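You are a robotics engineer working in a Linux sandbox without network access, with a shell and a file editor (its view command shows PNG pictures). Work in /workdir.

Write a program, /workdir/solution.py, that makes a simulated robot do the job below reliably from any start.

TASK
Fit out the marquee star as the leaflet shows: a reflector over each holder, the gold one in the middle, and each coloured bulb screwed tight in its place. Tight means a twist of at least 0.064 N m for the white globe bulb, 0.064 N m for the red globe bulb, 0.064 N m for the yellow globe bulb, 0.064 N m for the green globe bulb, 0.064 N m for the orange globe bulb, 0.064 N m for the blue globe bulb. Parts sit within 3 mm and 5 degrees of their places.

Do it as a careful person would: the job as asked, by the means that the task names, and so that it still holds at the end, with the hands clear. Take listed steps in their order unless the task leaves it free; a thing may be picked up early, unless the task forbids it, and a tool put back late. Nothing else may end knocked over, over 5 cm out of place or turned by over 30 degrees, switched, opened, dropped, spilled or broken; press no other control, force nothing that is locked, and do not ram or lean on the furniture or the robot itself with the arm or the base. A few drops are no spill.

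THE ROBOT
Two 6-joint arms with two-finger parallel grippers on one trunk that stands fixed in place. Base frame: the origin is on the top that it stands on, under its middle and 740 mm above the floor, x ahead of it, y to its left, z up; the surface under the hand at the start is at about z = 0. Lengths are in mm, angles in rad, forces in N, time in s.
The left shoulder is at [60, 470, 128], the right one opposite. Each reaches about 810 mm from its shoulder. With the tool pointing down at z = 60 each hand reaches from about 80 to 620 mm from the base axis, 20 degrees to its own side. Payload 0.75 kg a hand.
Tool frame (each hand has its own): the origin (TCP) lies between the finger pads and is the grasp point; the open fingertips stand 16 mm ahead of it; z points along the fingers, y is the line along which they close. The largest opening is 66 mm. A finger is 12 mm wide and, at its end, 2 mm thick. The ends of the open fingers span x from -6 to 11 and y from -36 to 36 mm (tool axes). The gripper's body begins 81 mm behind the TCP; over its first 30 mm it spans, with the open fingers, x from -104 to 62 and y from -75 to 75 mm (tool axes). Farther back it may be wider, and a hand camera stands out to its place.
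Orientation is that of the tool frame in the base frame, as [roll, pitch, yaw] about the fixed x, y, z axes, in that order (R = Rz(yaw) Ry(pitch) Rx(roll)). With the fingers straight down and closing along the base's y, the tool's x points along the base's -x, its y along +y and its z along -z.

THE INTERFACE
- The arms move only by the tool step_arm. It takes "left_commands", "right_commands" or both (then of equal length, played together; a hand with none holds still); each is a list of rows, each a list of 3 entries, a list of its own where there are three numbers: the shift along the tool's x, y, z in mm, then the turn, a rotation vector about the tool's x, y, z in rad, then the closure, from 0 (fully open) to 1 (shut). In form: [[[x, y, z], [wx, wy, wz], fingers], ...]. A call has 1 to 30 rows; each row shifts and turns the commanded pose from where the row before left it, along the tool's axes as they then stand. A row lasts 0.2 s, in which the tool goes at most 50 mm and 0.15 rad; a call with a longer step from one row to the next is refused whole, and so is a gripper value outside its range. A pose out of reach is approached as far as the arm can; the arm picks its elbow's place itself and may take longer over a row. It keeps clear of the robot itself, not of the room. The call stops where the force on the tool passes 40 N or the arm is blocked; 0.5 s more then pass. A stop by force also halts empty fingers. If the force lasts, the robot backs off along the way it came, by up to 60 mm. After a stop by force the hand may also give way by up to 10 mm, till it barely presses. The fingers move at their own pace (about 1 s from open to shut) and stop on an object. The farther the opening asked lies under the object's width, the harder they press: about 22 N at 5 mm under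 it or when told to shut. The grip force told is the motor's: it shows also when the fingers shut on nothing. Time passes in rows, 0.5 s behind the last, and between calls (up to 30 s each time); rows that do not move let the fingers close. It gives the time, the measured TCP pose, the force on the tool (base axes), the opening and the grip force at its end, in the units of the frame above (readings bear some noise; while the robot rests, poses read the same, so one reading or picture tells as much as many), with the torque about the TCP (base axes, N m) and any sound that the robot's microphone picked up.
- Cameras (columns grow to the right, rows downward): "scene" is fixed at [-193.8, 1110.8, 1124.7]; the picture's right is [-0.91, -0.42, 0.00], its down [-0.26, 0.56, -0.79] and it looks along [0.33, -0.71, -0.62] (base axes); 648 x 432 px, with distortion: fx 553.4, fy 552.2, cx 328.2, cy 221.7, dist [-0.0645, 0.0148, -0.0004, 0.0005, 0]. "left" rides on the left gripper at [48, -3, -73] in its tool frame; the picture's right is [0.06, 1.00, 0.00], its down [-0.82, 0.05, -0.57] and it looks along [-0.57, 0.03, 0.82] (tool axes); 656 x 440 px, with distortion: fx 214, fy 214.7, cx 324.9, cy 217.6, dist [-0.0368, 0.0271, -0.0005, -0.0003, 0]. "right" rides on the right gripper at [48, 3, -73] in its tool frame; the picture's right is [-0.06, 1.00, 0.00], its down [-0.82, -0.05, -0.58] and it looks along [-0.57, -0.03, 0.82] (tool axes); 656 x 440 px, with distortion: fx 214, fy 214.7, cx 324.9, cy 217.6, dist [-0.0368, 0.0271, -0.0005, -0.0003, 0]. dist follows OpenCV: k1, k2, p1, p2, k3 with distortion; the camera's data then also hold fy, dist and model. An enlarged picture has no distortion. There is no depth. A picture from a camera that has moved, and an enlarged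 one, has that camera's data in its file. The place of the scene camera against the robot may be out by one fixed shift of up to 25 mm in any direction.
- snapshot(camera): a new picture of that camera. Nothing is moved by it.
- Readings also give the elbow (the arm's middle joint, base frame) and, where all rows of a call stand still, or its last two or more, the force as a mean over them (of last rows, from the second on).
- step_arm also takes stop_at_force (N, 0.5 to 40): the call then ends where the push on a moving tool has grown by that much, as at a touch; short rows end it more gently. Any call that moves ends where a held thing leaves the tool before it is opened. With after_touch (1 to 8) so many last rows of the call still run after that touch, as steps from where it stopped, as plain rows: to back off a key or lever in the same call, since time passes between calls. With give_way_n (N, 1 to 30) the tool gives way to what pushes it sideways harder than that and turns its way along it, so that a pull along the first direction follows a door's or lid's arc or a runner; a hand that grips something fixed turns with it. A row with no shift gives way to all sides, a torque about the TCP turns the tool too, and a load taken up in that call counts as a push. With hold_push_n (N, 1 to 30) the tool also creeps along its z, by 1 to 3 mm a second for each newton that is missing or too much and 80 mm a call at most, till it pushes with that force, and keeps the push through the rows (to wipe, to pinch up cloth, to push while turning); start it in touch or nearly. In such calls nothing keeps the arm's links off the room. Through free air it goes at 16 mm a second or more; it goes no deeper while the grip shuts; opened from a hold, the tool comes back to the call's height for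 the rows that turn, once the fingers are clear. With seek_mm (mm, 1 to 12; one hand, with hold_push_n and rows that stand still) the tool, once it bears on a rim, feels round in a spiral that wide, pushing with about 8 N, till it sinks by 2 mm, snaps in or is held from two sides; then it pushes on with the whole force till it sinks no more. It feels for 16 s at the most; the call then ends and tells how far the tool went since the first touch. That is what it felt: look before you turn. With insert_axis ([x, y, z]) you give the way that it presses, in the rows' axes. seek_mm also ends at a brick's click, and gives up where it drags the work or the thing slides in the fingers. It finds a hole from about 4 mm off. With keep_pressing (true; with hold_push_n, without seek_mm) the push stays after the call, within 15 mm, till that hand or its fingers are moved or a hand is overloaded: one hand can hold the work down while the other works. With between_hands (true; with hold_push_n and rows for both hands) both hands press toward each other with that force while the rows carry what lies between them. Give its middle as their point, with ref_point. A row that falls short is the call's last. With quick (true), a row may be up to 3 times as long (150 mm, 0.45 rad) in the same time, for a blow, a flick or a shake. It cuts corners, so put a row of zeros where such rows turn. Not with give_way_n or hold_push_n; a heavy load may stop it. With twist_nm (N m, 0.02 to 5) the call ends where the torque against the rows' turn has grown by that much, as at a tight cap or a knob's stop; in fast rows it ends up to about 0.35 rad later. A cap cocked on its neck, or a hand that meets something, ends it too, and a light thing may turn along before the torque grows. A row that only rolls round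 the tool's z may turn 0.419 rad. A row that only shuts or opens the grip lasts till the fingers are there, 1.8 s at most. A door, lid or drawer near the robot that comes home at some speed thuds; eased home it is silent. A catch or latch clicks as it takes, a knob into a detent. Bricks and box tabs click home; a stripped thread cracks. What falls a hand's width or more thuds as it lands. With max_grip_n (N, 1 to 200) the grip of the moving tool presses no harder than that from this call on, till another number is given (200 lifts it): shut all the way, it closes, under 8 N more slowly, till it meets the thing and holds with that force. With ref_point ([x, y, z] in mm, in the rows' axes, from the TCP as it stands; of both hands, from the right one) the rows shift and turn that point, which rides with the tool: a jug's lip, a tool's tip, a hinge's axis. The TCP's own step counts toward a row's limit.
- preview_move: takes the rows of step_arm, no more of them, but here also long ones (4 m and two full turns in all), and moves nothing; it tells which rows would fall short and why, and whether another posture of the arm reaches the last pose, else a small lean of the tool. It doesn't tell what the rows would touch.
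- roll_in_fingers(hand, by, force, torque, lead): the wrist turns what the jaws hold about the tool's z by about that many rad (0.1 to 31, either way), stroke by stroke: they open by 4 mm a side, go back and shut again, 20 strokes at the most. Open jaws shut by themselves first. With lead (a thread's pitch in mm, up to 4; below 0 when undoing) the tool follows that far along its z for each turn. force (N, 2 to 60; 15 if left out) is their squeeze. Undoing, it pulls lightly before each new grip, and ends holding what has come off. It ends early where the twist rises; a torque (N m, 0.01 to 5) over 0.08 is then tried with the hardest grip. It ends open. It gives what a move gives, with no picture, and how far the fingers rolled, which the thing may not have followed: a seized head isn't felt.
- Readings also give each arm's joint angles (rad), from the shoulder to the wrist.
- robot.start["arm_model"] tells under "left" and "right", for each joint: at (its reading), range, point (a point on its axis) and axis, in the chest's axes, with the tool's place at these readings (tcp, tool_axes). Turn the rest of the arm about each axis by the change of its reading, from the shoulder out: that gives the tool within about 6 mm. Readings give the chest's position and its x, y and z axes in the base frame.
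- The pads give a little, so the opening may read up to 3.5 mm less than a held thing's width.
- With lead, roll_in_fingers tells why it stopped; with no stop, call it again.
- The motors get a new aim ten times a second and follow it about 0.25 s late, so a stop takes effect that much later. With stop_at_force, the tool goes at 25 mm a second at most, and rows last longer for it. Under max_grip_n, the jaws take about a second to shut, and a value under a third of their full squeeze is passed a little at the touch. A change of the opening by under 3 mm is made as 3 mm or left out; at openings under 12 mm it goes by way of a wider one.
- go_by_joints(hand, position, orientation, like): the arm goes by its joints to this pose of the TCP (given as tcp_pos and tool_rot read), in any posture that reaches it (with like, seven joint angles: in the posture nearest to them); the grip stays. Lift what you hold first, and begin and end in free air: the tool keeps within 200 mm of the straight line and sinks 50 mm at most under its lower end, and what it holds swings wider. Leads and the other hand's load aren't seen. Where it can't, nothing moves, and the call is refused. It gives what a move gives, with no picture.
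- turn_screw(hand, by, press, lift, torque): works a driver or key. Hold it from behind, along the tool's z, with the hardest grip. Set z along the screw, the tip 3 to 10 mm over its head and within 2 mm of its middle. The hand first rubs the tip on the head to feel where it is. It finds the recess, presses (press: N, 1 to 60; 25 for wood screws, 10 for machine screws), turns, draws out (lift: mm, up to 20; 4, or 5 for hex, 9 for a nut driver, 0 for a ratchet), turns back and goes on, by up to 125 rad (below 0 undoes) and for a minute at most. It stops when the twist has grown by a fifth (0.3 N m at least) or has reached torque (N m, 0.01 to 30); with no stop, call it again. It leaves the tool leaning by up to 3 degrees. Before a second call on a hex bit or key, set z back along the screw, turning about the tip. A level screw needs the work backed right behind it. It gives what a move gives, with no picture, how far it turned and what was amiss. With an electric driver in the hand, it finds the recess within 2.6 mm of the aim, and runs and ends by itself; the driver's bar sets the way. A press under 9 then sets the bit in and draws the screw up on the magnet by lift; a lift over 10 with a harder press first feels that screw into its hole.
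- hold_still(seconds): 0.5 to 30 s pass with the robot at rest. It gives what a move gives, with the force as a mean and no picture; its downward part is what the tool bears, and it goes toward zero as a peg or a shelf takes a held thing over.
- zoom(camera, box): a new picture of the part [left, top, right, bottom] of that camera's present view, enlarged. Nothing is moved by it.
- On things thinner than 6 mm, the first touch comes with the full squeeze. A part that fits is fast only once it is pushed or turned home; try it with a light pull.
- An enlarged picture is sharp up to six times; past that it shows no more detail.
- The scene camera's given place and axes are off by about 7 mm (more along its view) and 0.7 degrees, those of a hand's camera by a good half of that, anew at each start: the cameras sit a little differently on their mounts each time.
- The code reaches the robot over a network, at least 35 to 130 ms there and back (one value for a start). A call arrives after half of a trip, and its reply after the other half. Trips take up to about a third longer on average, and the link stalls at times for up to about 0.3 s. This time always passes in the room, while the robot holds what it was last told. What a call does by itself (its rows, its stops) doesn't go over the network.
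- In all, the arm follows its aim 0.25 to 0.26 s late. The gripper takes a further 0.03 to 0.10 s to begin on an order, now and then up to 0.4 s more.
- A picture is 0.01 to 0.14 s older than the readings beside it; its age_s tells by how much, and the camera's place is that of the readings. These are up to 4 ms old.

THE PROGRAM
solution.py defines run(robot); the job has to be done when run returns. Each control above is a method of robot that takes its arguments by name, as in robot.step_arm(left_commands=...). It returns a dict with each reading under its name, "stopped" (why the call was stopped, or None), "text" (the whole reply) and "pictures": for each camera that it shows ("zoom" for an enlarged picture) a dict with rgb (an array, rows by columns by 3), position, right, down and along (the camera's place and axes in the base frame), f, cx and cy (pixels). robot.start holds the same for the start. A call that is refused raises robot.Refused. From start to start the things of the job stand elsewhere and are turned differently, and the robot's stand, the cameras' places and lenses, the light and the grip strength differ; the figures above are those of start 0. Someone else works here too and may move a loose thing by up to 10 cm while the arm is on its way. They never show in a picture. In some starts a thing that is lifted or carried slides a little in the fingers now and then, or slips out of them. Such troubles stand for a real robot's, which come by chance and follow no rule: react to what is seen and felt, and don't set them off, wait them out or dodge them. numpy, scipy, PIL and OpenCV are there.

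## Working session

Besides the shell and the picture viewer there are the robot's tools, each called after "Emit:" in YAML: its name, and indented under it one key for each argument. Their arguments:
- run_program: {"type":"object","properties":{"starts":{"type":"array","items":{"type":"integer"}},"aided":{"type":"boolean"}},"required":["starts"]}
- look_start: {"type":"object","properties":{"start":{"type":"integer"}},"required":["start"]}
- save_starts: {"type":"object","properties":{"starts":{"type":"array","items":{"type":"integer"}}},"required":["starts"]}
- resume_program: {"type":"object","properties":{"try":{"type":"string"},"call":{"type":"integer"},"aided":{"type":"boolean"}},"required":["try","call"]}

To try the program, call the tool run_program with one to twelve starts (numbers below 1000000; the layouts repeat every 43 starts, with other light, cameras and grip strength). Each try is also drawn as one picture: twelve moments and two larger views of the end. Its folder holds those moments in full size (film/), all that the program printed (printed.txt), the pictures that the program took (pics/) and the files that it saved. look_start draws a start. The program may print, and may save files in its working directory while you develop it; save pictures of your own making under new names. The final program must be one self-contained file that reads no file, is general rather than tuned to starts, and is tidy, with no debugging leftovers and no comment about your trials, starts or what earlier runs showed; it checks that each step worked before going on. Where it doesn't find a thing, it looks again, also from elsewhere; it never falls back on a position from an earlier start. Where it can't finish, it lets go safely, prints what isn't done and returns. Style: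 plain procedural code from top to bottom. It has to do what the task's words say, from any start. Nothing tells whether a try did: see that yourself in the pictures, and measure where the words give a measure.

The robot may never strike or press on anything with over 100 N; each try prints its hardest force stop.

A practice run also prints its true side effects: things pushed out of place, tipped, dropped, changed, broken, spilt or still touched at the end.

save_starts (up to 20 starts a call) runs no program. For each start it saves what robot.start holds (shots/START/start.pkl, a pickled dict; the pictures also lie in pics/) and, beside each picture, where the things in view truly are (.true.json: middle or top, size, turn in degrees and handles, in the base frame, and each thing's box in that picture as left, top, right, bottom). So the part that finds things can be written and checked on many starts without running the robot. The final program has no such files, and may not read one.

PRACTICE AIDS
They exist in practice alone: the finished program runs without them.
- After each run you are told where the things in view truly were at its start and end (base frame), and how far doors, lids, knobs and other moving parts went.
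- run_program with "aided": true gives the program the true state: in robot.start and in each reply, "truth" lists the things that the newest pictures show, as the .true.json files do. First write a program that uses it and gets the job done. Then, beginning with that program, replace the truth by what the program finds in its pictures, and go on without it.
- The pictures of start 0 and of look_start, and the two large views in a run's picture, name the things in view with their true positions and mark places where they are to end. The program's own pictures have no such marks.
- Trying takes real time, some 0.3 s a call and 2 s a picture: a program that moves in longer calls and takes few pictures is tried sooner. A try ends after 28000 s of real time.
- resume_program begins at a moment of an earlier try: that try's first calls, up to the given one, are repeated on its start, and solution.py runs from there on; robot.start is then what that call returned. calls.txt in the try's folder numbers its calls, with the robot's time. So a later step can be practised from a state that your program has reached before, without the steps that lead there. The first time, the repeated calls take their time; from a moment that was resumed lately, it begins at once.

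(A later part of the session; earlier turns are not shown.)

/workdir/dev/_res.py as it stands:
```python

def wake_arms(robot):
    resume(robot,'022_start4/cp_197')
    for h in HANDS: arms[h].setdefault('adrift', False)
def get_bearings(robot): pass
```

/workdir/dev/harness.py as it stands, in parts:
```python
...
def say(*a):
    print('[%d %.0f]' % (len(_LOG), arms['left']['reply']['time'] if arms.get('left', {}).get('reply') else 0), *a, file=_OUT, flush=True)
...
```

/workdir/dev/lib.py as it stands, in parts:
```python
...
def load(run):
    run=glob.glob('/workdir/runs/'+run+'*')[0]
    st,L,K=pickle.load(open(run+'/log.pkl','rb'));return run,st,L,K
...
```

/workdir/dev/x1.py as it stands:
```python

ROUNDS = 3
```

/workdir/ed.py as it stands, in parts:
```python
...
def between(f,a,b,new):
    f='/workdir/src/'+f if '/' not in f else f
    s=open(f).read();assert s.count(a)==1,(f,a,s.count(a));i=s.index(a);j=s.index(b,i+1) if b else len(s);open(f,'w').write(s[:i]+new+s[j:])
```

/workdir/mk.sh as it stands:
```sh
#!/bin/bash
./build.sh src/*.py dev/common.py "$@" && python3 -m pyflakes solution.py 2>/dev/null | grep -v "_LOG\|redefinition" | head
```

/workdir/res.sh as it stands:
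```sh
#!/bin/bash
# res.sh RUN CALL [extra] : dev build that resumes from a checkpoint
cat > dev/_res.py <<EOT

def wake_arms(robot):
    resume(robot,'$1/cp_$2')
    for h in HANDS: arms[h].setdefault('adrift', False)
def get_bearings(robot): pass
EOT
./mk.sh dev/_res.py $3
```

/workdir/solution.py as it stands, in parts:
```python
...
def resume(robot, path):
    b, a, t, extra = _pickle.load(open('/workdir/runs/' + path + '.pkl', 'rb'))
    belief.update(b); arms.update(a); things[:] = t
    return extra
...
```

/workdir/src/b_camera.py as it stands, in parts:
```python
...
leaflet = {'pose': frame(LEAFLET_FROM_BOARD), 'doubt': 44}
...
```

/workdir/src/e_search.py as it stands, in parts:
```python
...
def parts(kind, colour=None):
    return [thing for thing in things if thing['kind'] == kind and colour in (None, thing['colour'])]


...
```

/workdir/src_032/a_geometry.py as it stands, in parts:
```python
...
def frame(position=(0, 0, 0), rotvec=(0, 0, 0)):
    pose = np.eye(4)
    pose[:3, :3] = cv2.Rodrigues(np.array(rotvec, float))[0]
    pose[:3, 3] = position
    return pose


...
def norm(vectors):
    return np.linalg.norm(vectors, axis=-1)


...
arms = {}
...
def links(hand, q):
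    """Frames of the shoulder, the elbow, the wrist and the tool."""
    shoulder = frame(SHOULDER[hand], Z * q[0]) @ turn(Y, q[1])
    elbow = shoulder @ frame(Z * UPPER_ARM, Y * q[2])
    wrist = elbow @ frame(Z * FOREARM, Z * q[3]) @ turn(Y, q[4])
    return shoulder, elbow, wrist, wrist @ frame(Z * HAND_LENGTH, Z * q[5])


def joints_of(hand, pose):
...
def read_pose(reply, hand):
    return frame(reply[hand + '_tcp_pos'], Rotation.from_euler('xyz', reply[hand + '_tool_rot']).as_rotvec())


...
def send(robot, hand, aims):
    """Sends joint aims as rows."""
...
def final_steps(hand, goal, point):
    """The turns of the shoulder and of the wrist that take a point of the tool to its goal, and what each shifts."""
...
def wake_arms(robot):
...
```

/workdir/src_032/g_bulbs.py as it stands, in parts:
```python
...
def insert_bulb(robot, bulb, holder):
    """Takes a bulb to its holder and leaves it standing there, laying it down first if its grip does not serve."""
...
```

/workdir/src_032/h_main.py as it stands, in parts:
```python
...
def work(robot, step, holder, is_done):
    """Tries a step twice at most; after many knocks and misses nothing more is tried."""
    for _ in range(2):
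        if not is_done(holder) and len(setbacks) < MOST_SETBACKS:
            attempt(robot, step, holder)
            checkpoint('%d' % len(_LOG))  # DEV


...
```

```bash
cd /workdir; cat > t90.py <<'E'
exec(open('dev/lib.py').read())
run,st,L,K=load('034_start39')
for i in list(range(678,699))+list(range(710,715)):
    n,a,r=L[i][:3]
    if n!='step_arm': print(i,n);continue
    rows=a['right_commands']
    print(i,len(rows),np.array(rows[-1][0]),np.array(rows[-1][1])*1e3,'|',np.array(r['right_tcp_pos']),np.array(r['right_ft_force']),np.array(r['right_torque']),r['right_grip_width'],joints_of('right',read_pose(r,'right')))
E
python3 t90.py
```

```text
678 22 [ 0.11  0.63 -0.38] [ 12.49  20.05 102.53] | [ 375.4 -227.5   80. ] [-6.2 -1.5 -0.9] [ 0.01 -0.12 -0.05] 58.0 [0.37 0.57 1.51 0.6  1.38 1.01]
679 snapshot
680 zoom
681 4 [-5.81  0.33  8.41] [ 0.51 -1.53  1.61] | [ 373.8 -223.6   41.2] [0.9 0.  7.9] [-0.17  0.25  0.16] 58.2 [0.38 0.63 1.55 0.62 1.28 0.95]
682 1 [-1.91 -1.36 -0.01] [ 6.84 -9.54 -3.43] | [ 373.8 -223.4   40.9] [ 3.7  0.6 10.3] [-0.19  0.32  0.09] 58.0 [0.38 0.63 1.55 0.62 1.28 0.95]
683 1 [-2.07 -1.48 -0.02] [  7.42 -10.36  -3.73] | [ 373.7 -223.5   40.8] [ 3.6  3.2 11.6] [-0.21  0.32  0.  ] 57.5 [0.38 0.63 1.55 0.62 1.28 0.96]
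684 1 [-2.03 -1.45 -0.02] [  7.28 -10.16  -3.65] | [ 373.5 -223.6   40.8] [ 6.2  5.7 13.5] [-0.18  0.44  0.  ] 57.1 [0.39 0.63 1.55 0.62 1.28 0.96]
685 1 [-1.96 -1.4  -0.01] [ 7.02 -9.8  -3.53] | [ 373.3 -223.6   40.6] [ 0.5  6.4 11.7] [-0.13  0.11 -0.27] 56.9 [0.39 0.63 1.55 0.6  1.28 0.97]
686 1 [-1.91 -1.37 -0.01] [ 6.85 -9.57 -3.44] | [ 373.2 -223.5   40.6] [ 4.8  9.4 12.4] [-0.13  0.41 -0.23] 56.9 [0.39 0.63 1.55 0.6  1.28 0.97]
687 1 [-1.98 -1.41 -0.01] [ 7.08 -9.88 -3.55] | [ 372.5 -223.1   40.5] [ 4.6 10.6 13.6] [-0.13  0.39 -0.21] 56.7 [0.4  0.63 1.55 0.59 1.28 0.97]
688 1 [-2.34 -1.67 -0.02] [  8.37 -11.68  -4.2 ] | [ 372.2 -223.2   40.4] [ 3.9 13.3 14.7] [-0.17  0.41 -0.34] 56.1 [0.4  0.63 1.55 0.59 1.28 0.97]
689 1 [-2.29 -1.64 -0.02] [  8.21 -11.46  -4.12] | [ 372.  -223.1   40.4] [ 2.5 14.7 15. ] [-0.12  0.47 -0.32] 56.1 [0.4  0.63 1.55 0.58 1.28 0.98]
690 1 [-2.37 -1.69 -0.02] [  8.47 -11.82  -4.25] | [ 371.8 -223.    40.5] [ 4.4 18.4 15.1] [-0.11  0.44 -0.4 ] 55.6 [0.4  0.63 1.54 0.58 1.28 0.98]
691 1 [-2.43 -1.73 -0.02] [  8.69 -12.13  -4.36] | [ 371.5 -222.6   40.2] [ 0.6 19.7 15.9] [-0.08  0.23 -0.67] 55.9 [0.41 0.63 1.54 0.56 1.28 0.99]
692 1 [-2.67 -1.9  -0.03] [  9.55 -13.32  -4.79] | [ 370.9 -222.8   40. ] [-1.  20.4 14.8] [-0.05  0.18 -0.76] 55.4 [0.42 0.63 1.54 0.55 1.28 0.99]
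693 1 [-3.54 -0.5  -0.03] [  2.52 -17.7   -4.71] | [ 370.8 -222.5   40. ] [ 0.3 23.  18.2] [-0.05  0.52 -0.69] 55.9 [0.42 0.62 1.54 0.55 1.27 0.99]
694 1 [-3.68 -0.68 -0.04] [  3.46 -18.4   -5.19] | [ 370.6 -222.3   39.9] [-1.9 26.2 21. ] [-0.05  0.71 -0.74] 55.9 [0.42 0.62 1.54 0.54 1.27 0.99]
695 1 [-3.77 -0.79 -0.04] [  4.02 -18.85  -5.55] | [ 370.3 -222.2   39.7] [-2.8 28.4 21.5] [-0.05  0.79 -0.78] 56.1 [0.43 0.62 1.54 0.53 1.27 1.  ]
696 1 [-3.83 -0.83 -0.04] [  4.22 -19.17  -5.82] | [ 370.  -222.1   39.6] [-6.1 29.2 24. ] [-0.12  0.85 -0.87] 55.9 [0.44 0.62 1.54 0.52 1.26 1.  ]
697 1 [-3.94 -0.84 -0.04] [  4.27 -19.73  -6.14] | [ 370.  -221.5   40.1] [-2.1 -0.7  0. ] [ 0.   -0.05  0.  ] 58.0 [0.44 0.62 1.54 0.51 1.26 1.01]
698 5 [ 5.29 -0.52 -8.56] [ 0.78  0.89 -1.67] | [ 367.8 -221.5   87.8] [-0.7 -0.1 -4.9] [ 0.06 -0.13 -0.05] 58.0 [0.44 0.54 1.48 0.5  1.39 1.06]
710 snapshot
711 zoom
712 4 [-6.7   0.08  8.59] [ 0.64 -0.98  1.67] | [ 375.3 -225.6   42.2] [2.5 0.1 5.8] [-0.09  0.22  0.07] 58.0 [0.38 0.64 1.54 0.62 1.29 0.95]
713 1 [-1.39 -0.52  2.2 ] [5.13 2.28 3.77] | [ 375.7 -225.5   42.1] [ 0.7 -0.7  9.8] [-0.2   0.36  0.15] 58.4 [0.38 0.64 1.54 0.62 1.29 0.96]
714 1 [0 0 0] [0. 0. 0.] | [ 375.3 -226.2   38.4] [-3.1 -2.   5.8] [ 0.01 -0.14 -0.03] 37.0 [0.37 0.65 1.54 0.62 1.29 0.95]
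```

```bash
cd /workdir; cat > t91.py <<'E'
exec(open('dev/lib.py').read())
out=[]
for f in sorted(glob.glob('runs/03[014]_start*/log.pkl')):
    st,L,K=pickle.load(open(f,'rb'));prev=None;seq=None
    for i,l in enumerate(L):
        n,a,r=l[:3];ok=False
        if n=='step_arm' and prev is not None:
            h='left' if 'left_commands' in a else 'right';rows=a[h+'_commands']
            d=read_pose(prev,h)[:3,:3]@np.array(rows[0][0])
            ok=len(rows)==1 and norm(d)>0.05 and norm(d[:2])>abs(d[2])*1.2
        if ok:
            if seq is None: seq=dict(p=np.array(prev[h+'_tcp_pos']),c=np.zeros(3),m=0,n=0,i=i,F=np.array(prev[h+'_ft_force']),f=0)
            seq['c']+=d;seq['n']+=1;seq['m']=max(seq['m'],norm(seq['c']-(np.array(r[h+'_tcp_pos'])-seq['p'])));seq['f']=max(seq['f'],norm(np.array(r[h+'_ft_force'])-seq['F']))
        elif seq: out.append((seq['m'],seq['n'],seq['f'],f.split('/')[1],seq['i']));seq=None
        if isinstance(r,dict) and 'left_tcp_pos' in r: prev=r
m=np.array([o[0] for o in out]);print(len(m),np.percentile(m,[50,90,95,99,99.5]))
for o in sorted(out)[::-1][:30]: print('%.1f n=%d dF=%.0f %s %d'%o)
E
python3 t91.py
```

```text
862 [2.02 4.82 5.49 7.44 8.09]
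49.4 n=16 dF=34 034_start39 682
11.9 n=10 dF=6 034_start40 736
9.5 n=8 dF=9 030_start20 127
9.0 n=5 dF=10 034_start39 785
8.1 n=8 dF=11 031_start24 513
8.0 n=10 dF=5 031_start29 77
7.8 n=10 dF=12 031_start4 263
7.7 n=5 dF=10 034_start40 119
7.6 n=6 dF=14 034_start6 770
7.4 n=6 dF=13 030_start11 64
7.3 n=3 dF=9 031_start4 100
7.2 n=2 dF=7 031_start4 130
7.2 n=5 dF=13 034_start33 91
7.1 n=3 dF=5 034_start39 81
6.9 n=5 dF=11 031_start24 174
6.7 n=1 dF=10 031_start29 972
6.7 n=4 dF=13 031_start22 97
6.6 n=5 dF=14 031_start29 92
6.4 n=10 dF=3 030_start22 1041
6.3 n=1 dF=9 031_start29 209
6.3 n=5 dF=6 031_start28 115
6.2 n=7 dF=7 030_start21 357
6.2 n=7 dF=11 030_start17 143
6.1 n=6 dF=11 034_start14 219
6.1 n=7 dF=5 031_start22 351
6.1 n=3 dF=12 031_start4 278
6.1 n=5 dF=4 034_start14 487
6.0 n=3 dF=7 031_start27 843
6.0 n=7 dF=11 031_start22 66
6.0 n=7 dF=8 034_start6 948
```

```bash
cd /workdir; python3 - <<'E'
from ed import *
between('a_geometry.py','def steer(robot','def aim_to_sink','''def lag_of(hand):
    """How far the tool's aim lies from the tool."""
    return links(hand, arms[hand]['aim'])[3][:3, 3] - links(hand, arms[hand]['q'])[3][:3, 3]


def steer(robot, hand, goal, point, within):
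    """Nudges the wrist until the shoulder alone will take a point to its goal; the joints give in small jerks.

    Where something holds the hand back, the nudges are undone. Tells whether there is no more to be gained."""
    aim, lag = arms[hand]['aim'], lag_of(hand)
    for _ in range(10):
        _, wrist, shift = final_steps(hand, goal, point)
        if norm(shift) < within:
            return True
        if norm(lag_of(hand) - lag) > 11:
            break
        wrist[np.abs(wrist) < 0.4 * np.abs(wrist).max()] = 0
        send(robot, hand, [arms[hand]['aim'] + wrist * 0.8])
    held_back = norm(lag_of(hand) - lag) > 8
    if held_back:
        say('HELD BACK', lag_of(hand) - lag, shift)  # DEV
        send(robot, hand, [aim])
    return held_back


''')
E
grep -n "def checkpoint" -A12 dev/harness.py; grep -n "def resume" -A10 dev/harness.py; cat > dev/x4.py <<'E'

def run(robot):
    wake_arms(robot)
    leaflet.update(pose=frame([174,1,0]),doubt=5)
    work(robot, fit_bulb, 1, is_tight)
E
cat build.sh; tail -25 dev/harness.py
```

```text
11:def checkpoint(name, extra=None):
12-    slim = {h: {k: ({a: b for a, b in v.items() if a != 'pictures'} if k == 'reply' else v) for k, v in arms[h].items()} for h in arms}
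13-    _pickle.dump((belief, slim, things, extra), open('cp_%s.pkl' % name, 'wb')); say('CHECKPOINT', name, 'after call', len(_LOG))
14-def resume(robot, path):
15-    b, a, t, extra = _pickle.load(open('/workdir/runs/' + path + '.pkl', 'rb'))
16-    belief.update(b); arms.update(a); things[:] = t
17-    return extra
18-class _Rec:
19-    def __init__(s, r): s._r = r; s.start = r.start; s.Refused = r.Refused
20-    def __getattr__(s, name):
21-        def call(**kw):
22-            r = getattr(s._r, name)(**kw)
23-            slim = dict(r)
14:def resume(robot, path):
15-    b, a, t, extra = _pickle.load(open('/workdir/runs/' + path + '.pkl', 'rb'))
16-    belief.update(b); arms.update(a); things[:] = t
17-    return extra
18-class _Rec:
19-    def __init__(s, r): s._r = r; s.start = r.start; s.Refused = r.Refused
20-    def __getattr__(s, name):
21-        def call(**kw):
22-            r = getattr(s._r, name)(**kw)
23-            slim = dict(r)
24-            if r.get('pictures'): slim['pictures'] = {k: {a: b for a, b in p.items() if a != 'rgb'} for k, p in r['pictures'].items()}
#!/bin/bash
# build.sh files... -> solution.py (dev build with harness)
cat "$@" dev/harness.py | grep -v '# FINAL$' > solution.py
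python3 -m py_compile solution.py
    print('[%d %.0f]' % (len(_LOG), arms['left']['reply']['time'] if arms.get('left', {}).get('reply') else 0), *a, file=_OUT, flush=True)
def keep(*a): _KEEP.append((len(_LOG),) + a)
def checkpoint(name, extra=None):
    slim = {h: {k: ({a: b for a, b in v.items() if a != 'pictures'} if k == 'reply' else v) for k, v in arms[h].items()} for h in arms}
    _pickle.dump((belief, slim, things, extra), open('cp_%s.pkl' % name, 'wb')); say('CHECKPOINT', name, 'after call', len(_LOG))
def resume(robot, path):
    b, a, t, extra = _pickle.load(open('/workdir/runs/' + path + '.pkl', 'rb'))
    belief.update(b); arms.update(a); things[:] = t
    return extra
class _Rec:
    def __init__(s, r): s._r = r; s.start = r.start; s.Refused = r.Refused
    def __getattr__(s, name):
        def call(**kw):
            r = getattr(s._r, name)(**kw)
            slim = dict(r)
            if r.get('pictures'): slim['pictures'] = {k: {a: b for a, b in p.items() if a != 'rgb'} for k, p in r['pictures'].items()}
            _LOG.append((name, kw, slim, {h: np.array(arms[h].get('aim', np.zeros(6))) for h in arms}))
            if r.get('stopped'): say('STOPPED', name, r['stopped'])
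            return r
        return call
_run = run
def run(robot):
    try: _run(_Rec(robot))
    except Exception: say(_tb.format_exc()); print('CRASH', _tb.format_exc()[-300:])
    _pickle.dump((robot.start, _LOG, _KEEP), open('log.pkl', 'wb'))
```

```bash
cd /workdir; cat > dev/x4.py <<'E'

def run(robot):
    wake_arms(robot)
    leaflet.update(pose=frame([174,1,0]),doubt=5)
    insert_bulb(robot, parts('bulb','red')[0], 1)
E
./res.sh 034_start39 668 dev/x4.py; tail -c 300 dev/_res.py
```

```text
def wake_arms(robot):
    resume(robot,'034_start39/cp_668')
    for h in HANDS: arms[h].setdefault('adrift', False)
def get_bearings(robot): pass
```

Emit:
resume_program:
  try: "034_start39"
  call: 668

```text
start 39: the program ran to its end; ended at 803 s after 55 calls; force stops 0; side effects: none; picture: runs/035_start39/film.png
truly, at the start (base frame, mm): gold reflector middle [374.0, 273.0, 20.0], turned -90.0 degrees; silver reflector middle [545.0, 294.0, 15.0], turned 170.0 degrees; silver reflector middle [279.0, 168.0, 20.0], turned -90.0 degrees; silver reflector middle [374.0, 168.0, 20.0], turned -90.0 degrees; silver reflector middle [469.0, 168.0, 20.0], turned -90.0 degrees; silver reflector middle [279.0, 273.0, 20.0], turned -90.0 degrees; white globe bulb middle [412.0, -448.0, 20.0], turned 82.0 degrees; red globe bulb middle [360.0, -223.0, 30.0], turned 79.0 degrees; yellow globe bulb middle [469.0, -367.0, 42.0], turned -90.0 degrees; green globe bulb middle [469.0, -262.0, 42.0], turned -90.0 degrees; orange globe bulb middle [279.0, -262.0, 42.0], turned -90.0 degrees; blue globe bulb middle [250.0, -447.0, 20.0], turned 71.0 degrees; marquee star middle [376.0, -47.0, 32.0], turned -90.0 degrees; black project board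 middle [374.0, -47.0, 13.0], turned -90.0 degrees; marquee star leaflet middle [644.0, -47.0, 133.0], turned -90.0 degrees; blue t-shirt middle [353.0, 484.0, 46.0], its own corners (two of the hem, then the upper outer ends) [[311.0, 386.0, 2.0], [329.0, 418.0, 1.0], [392.0, 387.0, 30.0], [379.0, 388.0, 4.0]], the middle of its top edge [374.0, 543.0, 79.0], 12% lying open
truly, at the end (base frame, mm): gold reflector middle [351.0, -47.0, 45.0], turned -43.0 degrees; silver reflector middle [377.0, -125.0, 45.0], turned 97.0 degrees; silver reflector middle [433.0, -47.0, 45.0], turned -28.0 degrees; silver reflector middle [376.0, 31.0, 45.0], turned -53.0 degrees; silver reflector middle [285.0, 1.0, 45.0], turned -135.0 degrees; silver reflector middle [286.0, -95.0, 45.0], turned -68.0 degrees; white globe bulb middle [351.0, -47.0, 68.0], turned -139.0 degrees; red globe bulb middle [433.0, -47.0, 75.0], turned 161.0 degrees; yellow globe bulb middle [377.0, 31.0, 68.0], turned -90.0 degrees; green globe bulb middle [285.0, 1.0, 68.0], turned -68.0 degrees; orange globe bulb middle [285.0, -95.0, 68.0], turned -66.0 degrees; blue globe bulb middle [250.0, -447.0, 20.0], turned 71.0 degrees; marquee star middle [376.0, -47.0, 32.0], turned -90.0 degrees; black project board middle [374.0, -47.0, 13.0], turned -90.0 degrees; marquee star leaflet middle [644.0, -47.0, 133.0], turned -90.0 degrees; blue t-shirt middle [353.0, 484.0, 46.0], its own corners (two of the hem, then the upper outer ends) [[311.0, 386.0, 2.0], [329.0, 418.0, 1.0], [392.0, 387.0, 30.0], [379.0, 388.0, 4.0]], the middle of its top edge [374.0, 543.0, 79.0], 12% lying open
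```

```bash
cd /workdir; sed -n 1,22p runs/035_start39/out.txt | cut -c1-200; grep -n "def lag_of" -A24 src/a_geometry.py
```

```text
[2 734] look right 1 [21 42  3  5 47 64 22 27 27 33 32 34]
[3 734] globe on [ -67.76 -177.82  -19.55]
[5 737] look right 4 [ 16  41   0  26  84 141  43  55  27  31  29  42]
[6 737] lies [ 369.65 -228.86   30.68] tilt 89 way -13 score 71
[6 737] planned right [-36.87  33.2  -28.65] lean 34 58.0
[9 746] look right 8 [ 6 26  0 10 32 35 14 15 38 43 55 59]
[10 746] refit 9 score 30 turned 1.1
[10 746] hover shift [0.01 0.11 0.28] turn 1.1
[14 751] at part tcp [ 369.61 -227.65   33.04] miss [ 0.06 -1.11 -2.07] F [ 3.3  1.6 12.4] T [-0.18  0.3   0.07] w 57.8 0.0 
[17 755] look right 16 [10 23  0  1  8 24 11 11 23 26 20 32]
[18 755] refit 17 score 35 turned 1.4
[18 755] grip [ 2.75 -0.39  2.98] [-36.5   33.25 -29.07] tilt 88.8
[18 755] turning cost 0.93 0
[20 760] look right 19 [ 0 10  0  0  0  0  8 29 17 26 32 32]
[22 762] put down tcp [ 315.85 -213.67   30.75] miss [-0.16  3.1   0.25] F [-0.9 -0.4  6.9] T [-0.04  0.08  0.04] w 37.0 7.8 
[26 770] look right 25 [ 45  55  12  26  69 136  19  41  21  22  28  34]
[27 770] globe on [-120.39 -159.19  -19.24]
[29 773] look right 28 [14 45  2 26 51 95  8 26 12 17 22 29]
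[30 773] lies [ 316.75 -210.31   32.28] tilt 63 way -59 score 47
[30 773] planned right [-32.04  -0.   -47.5 ] lean 29 58.0
[33 782] look right 32 [13 26  0 13 53 58 11 12 17 22 16 17]
[34 782] refit 33 score 28 turned 1.0
309:def lag_of(hand):
310-    """How far the tool's aim lies from the tool."""
311-    return links(hand, arms[hand]['aim'])[3][:3, 3] - links(hand, arms[hand]['q'])[3][:3, 3]
312-
313-
314-def steer(robot, hand, goal, point, within):
315-    """Nudges the wrist until the shoulder alone will take a point to its goal; the joints give in small jerks.
316-
317-    Where something holds the hand back, the nudges are undone. Tells whether there is no more to be gained."""
318-    aim, lag = arms[hand]['aim'], lag_of(hand)
319-    for _ in range(10):
320-        _, wrist, shift = final_steps(hand, goal, point)
321-        if norm(shift) < within:
322-            return True
323-        if norm(lag_of(hand) - lag) > 11:
324-            break
325-        wrist[np.abs(wrist) < 0.4 * np.abs(wrist).max()] = 0
326-        send(robot, hand, [arms[hand]['aim'] + wrist * 0.8])
327-    held_back = norm(lag_of(hand) - lag) > 8
328-    if held_back:
329-        say('HELD BACK', lag_of(hand) - lag, shift)  # DEV
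330-        send(robot, hand, [aim])
331-    return held_back
332-
333-
```

```bash
cd /workdir; ./mk.sh dev/x1.py; grep -c "resume(robot,'" solution.py
```

```text
0
```

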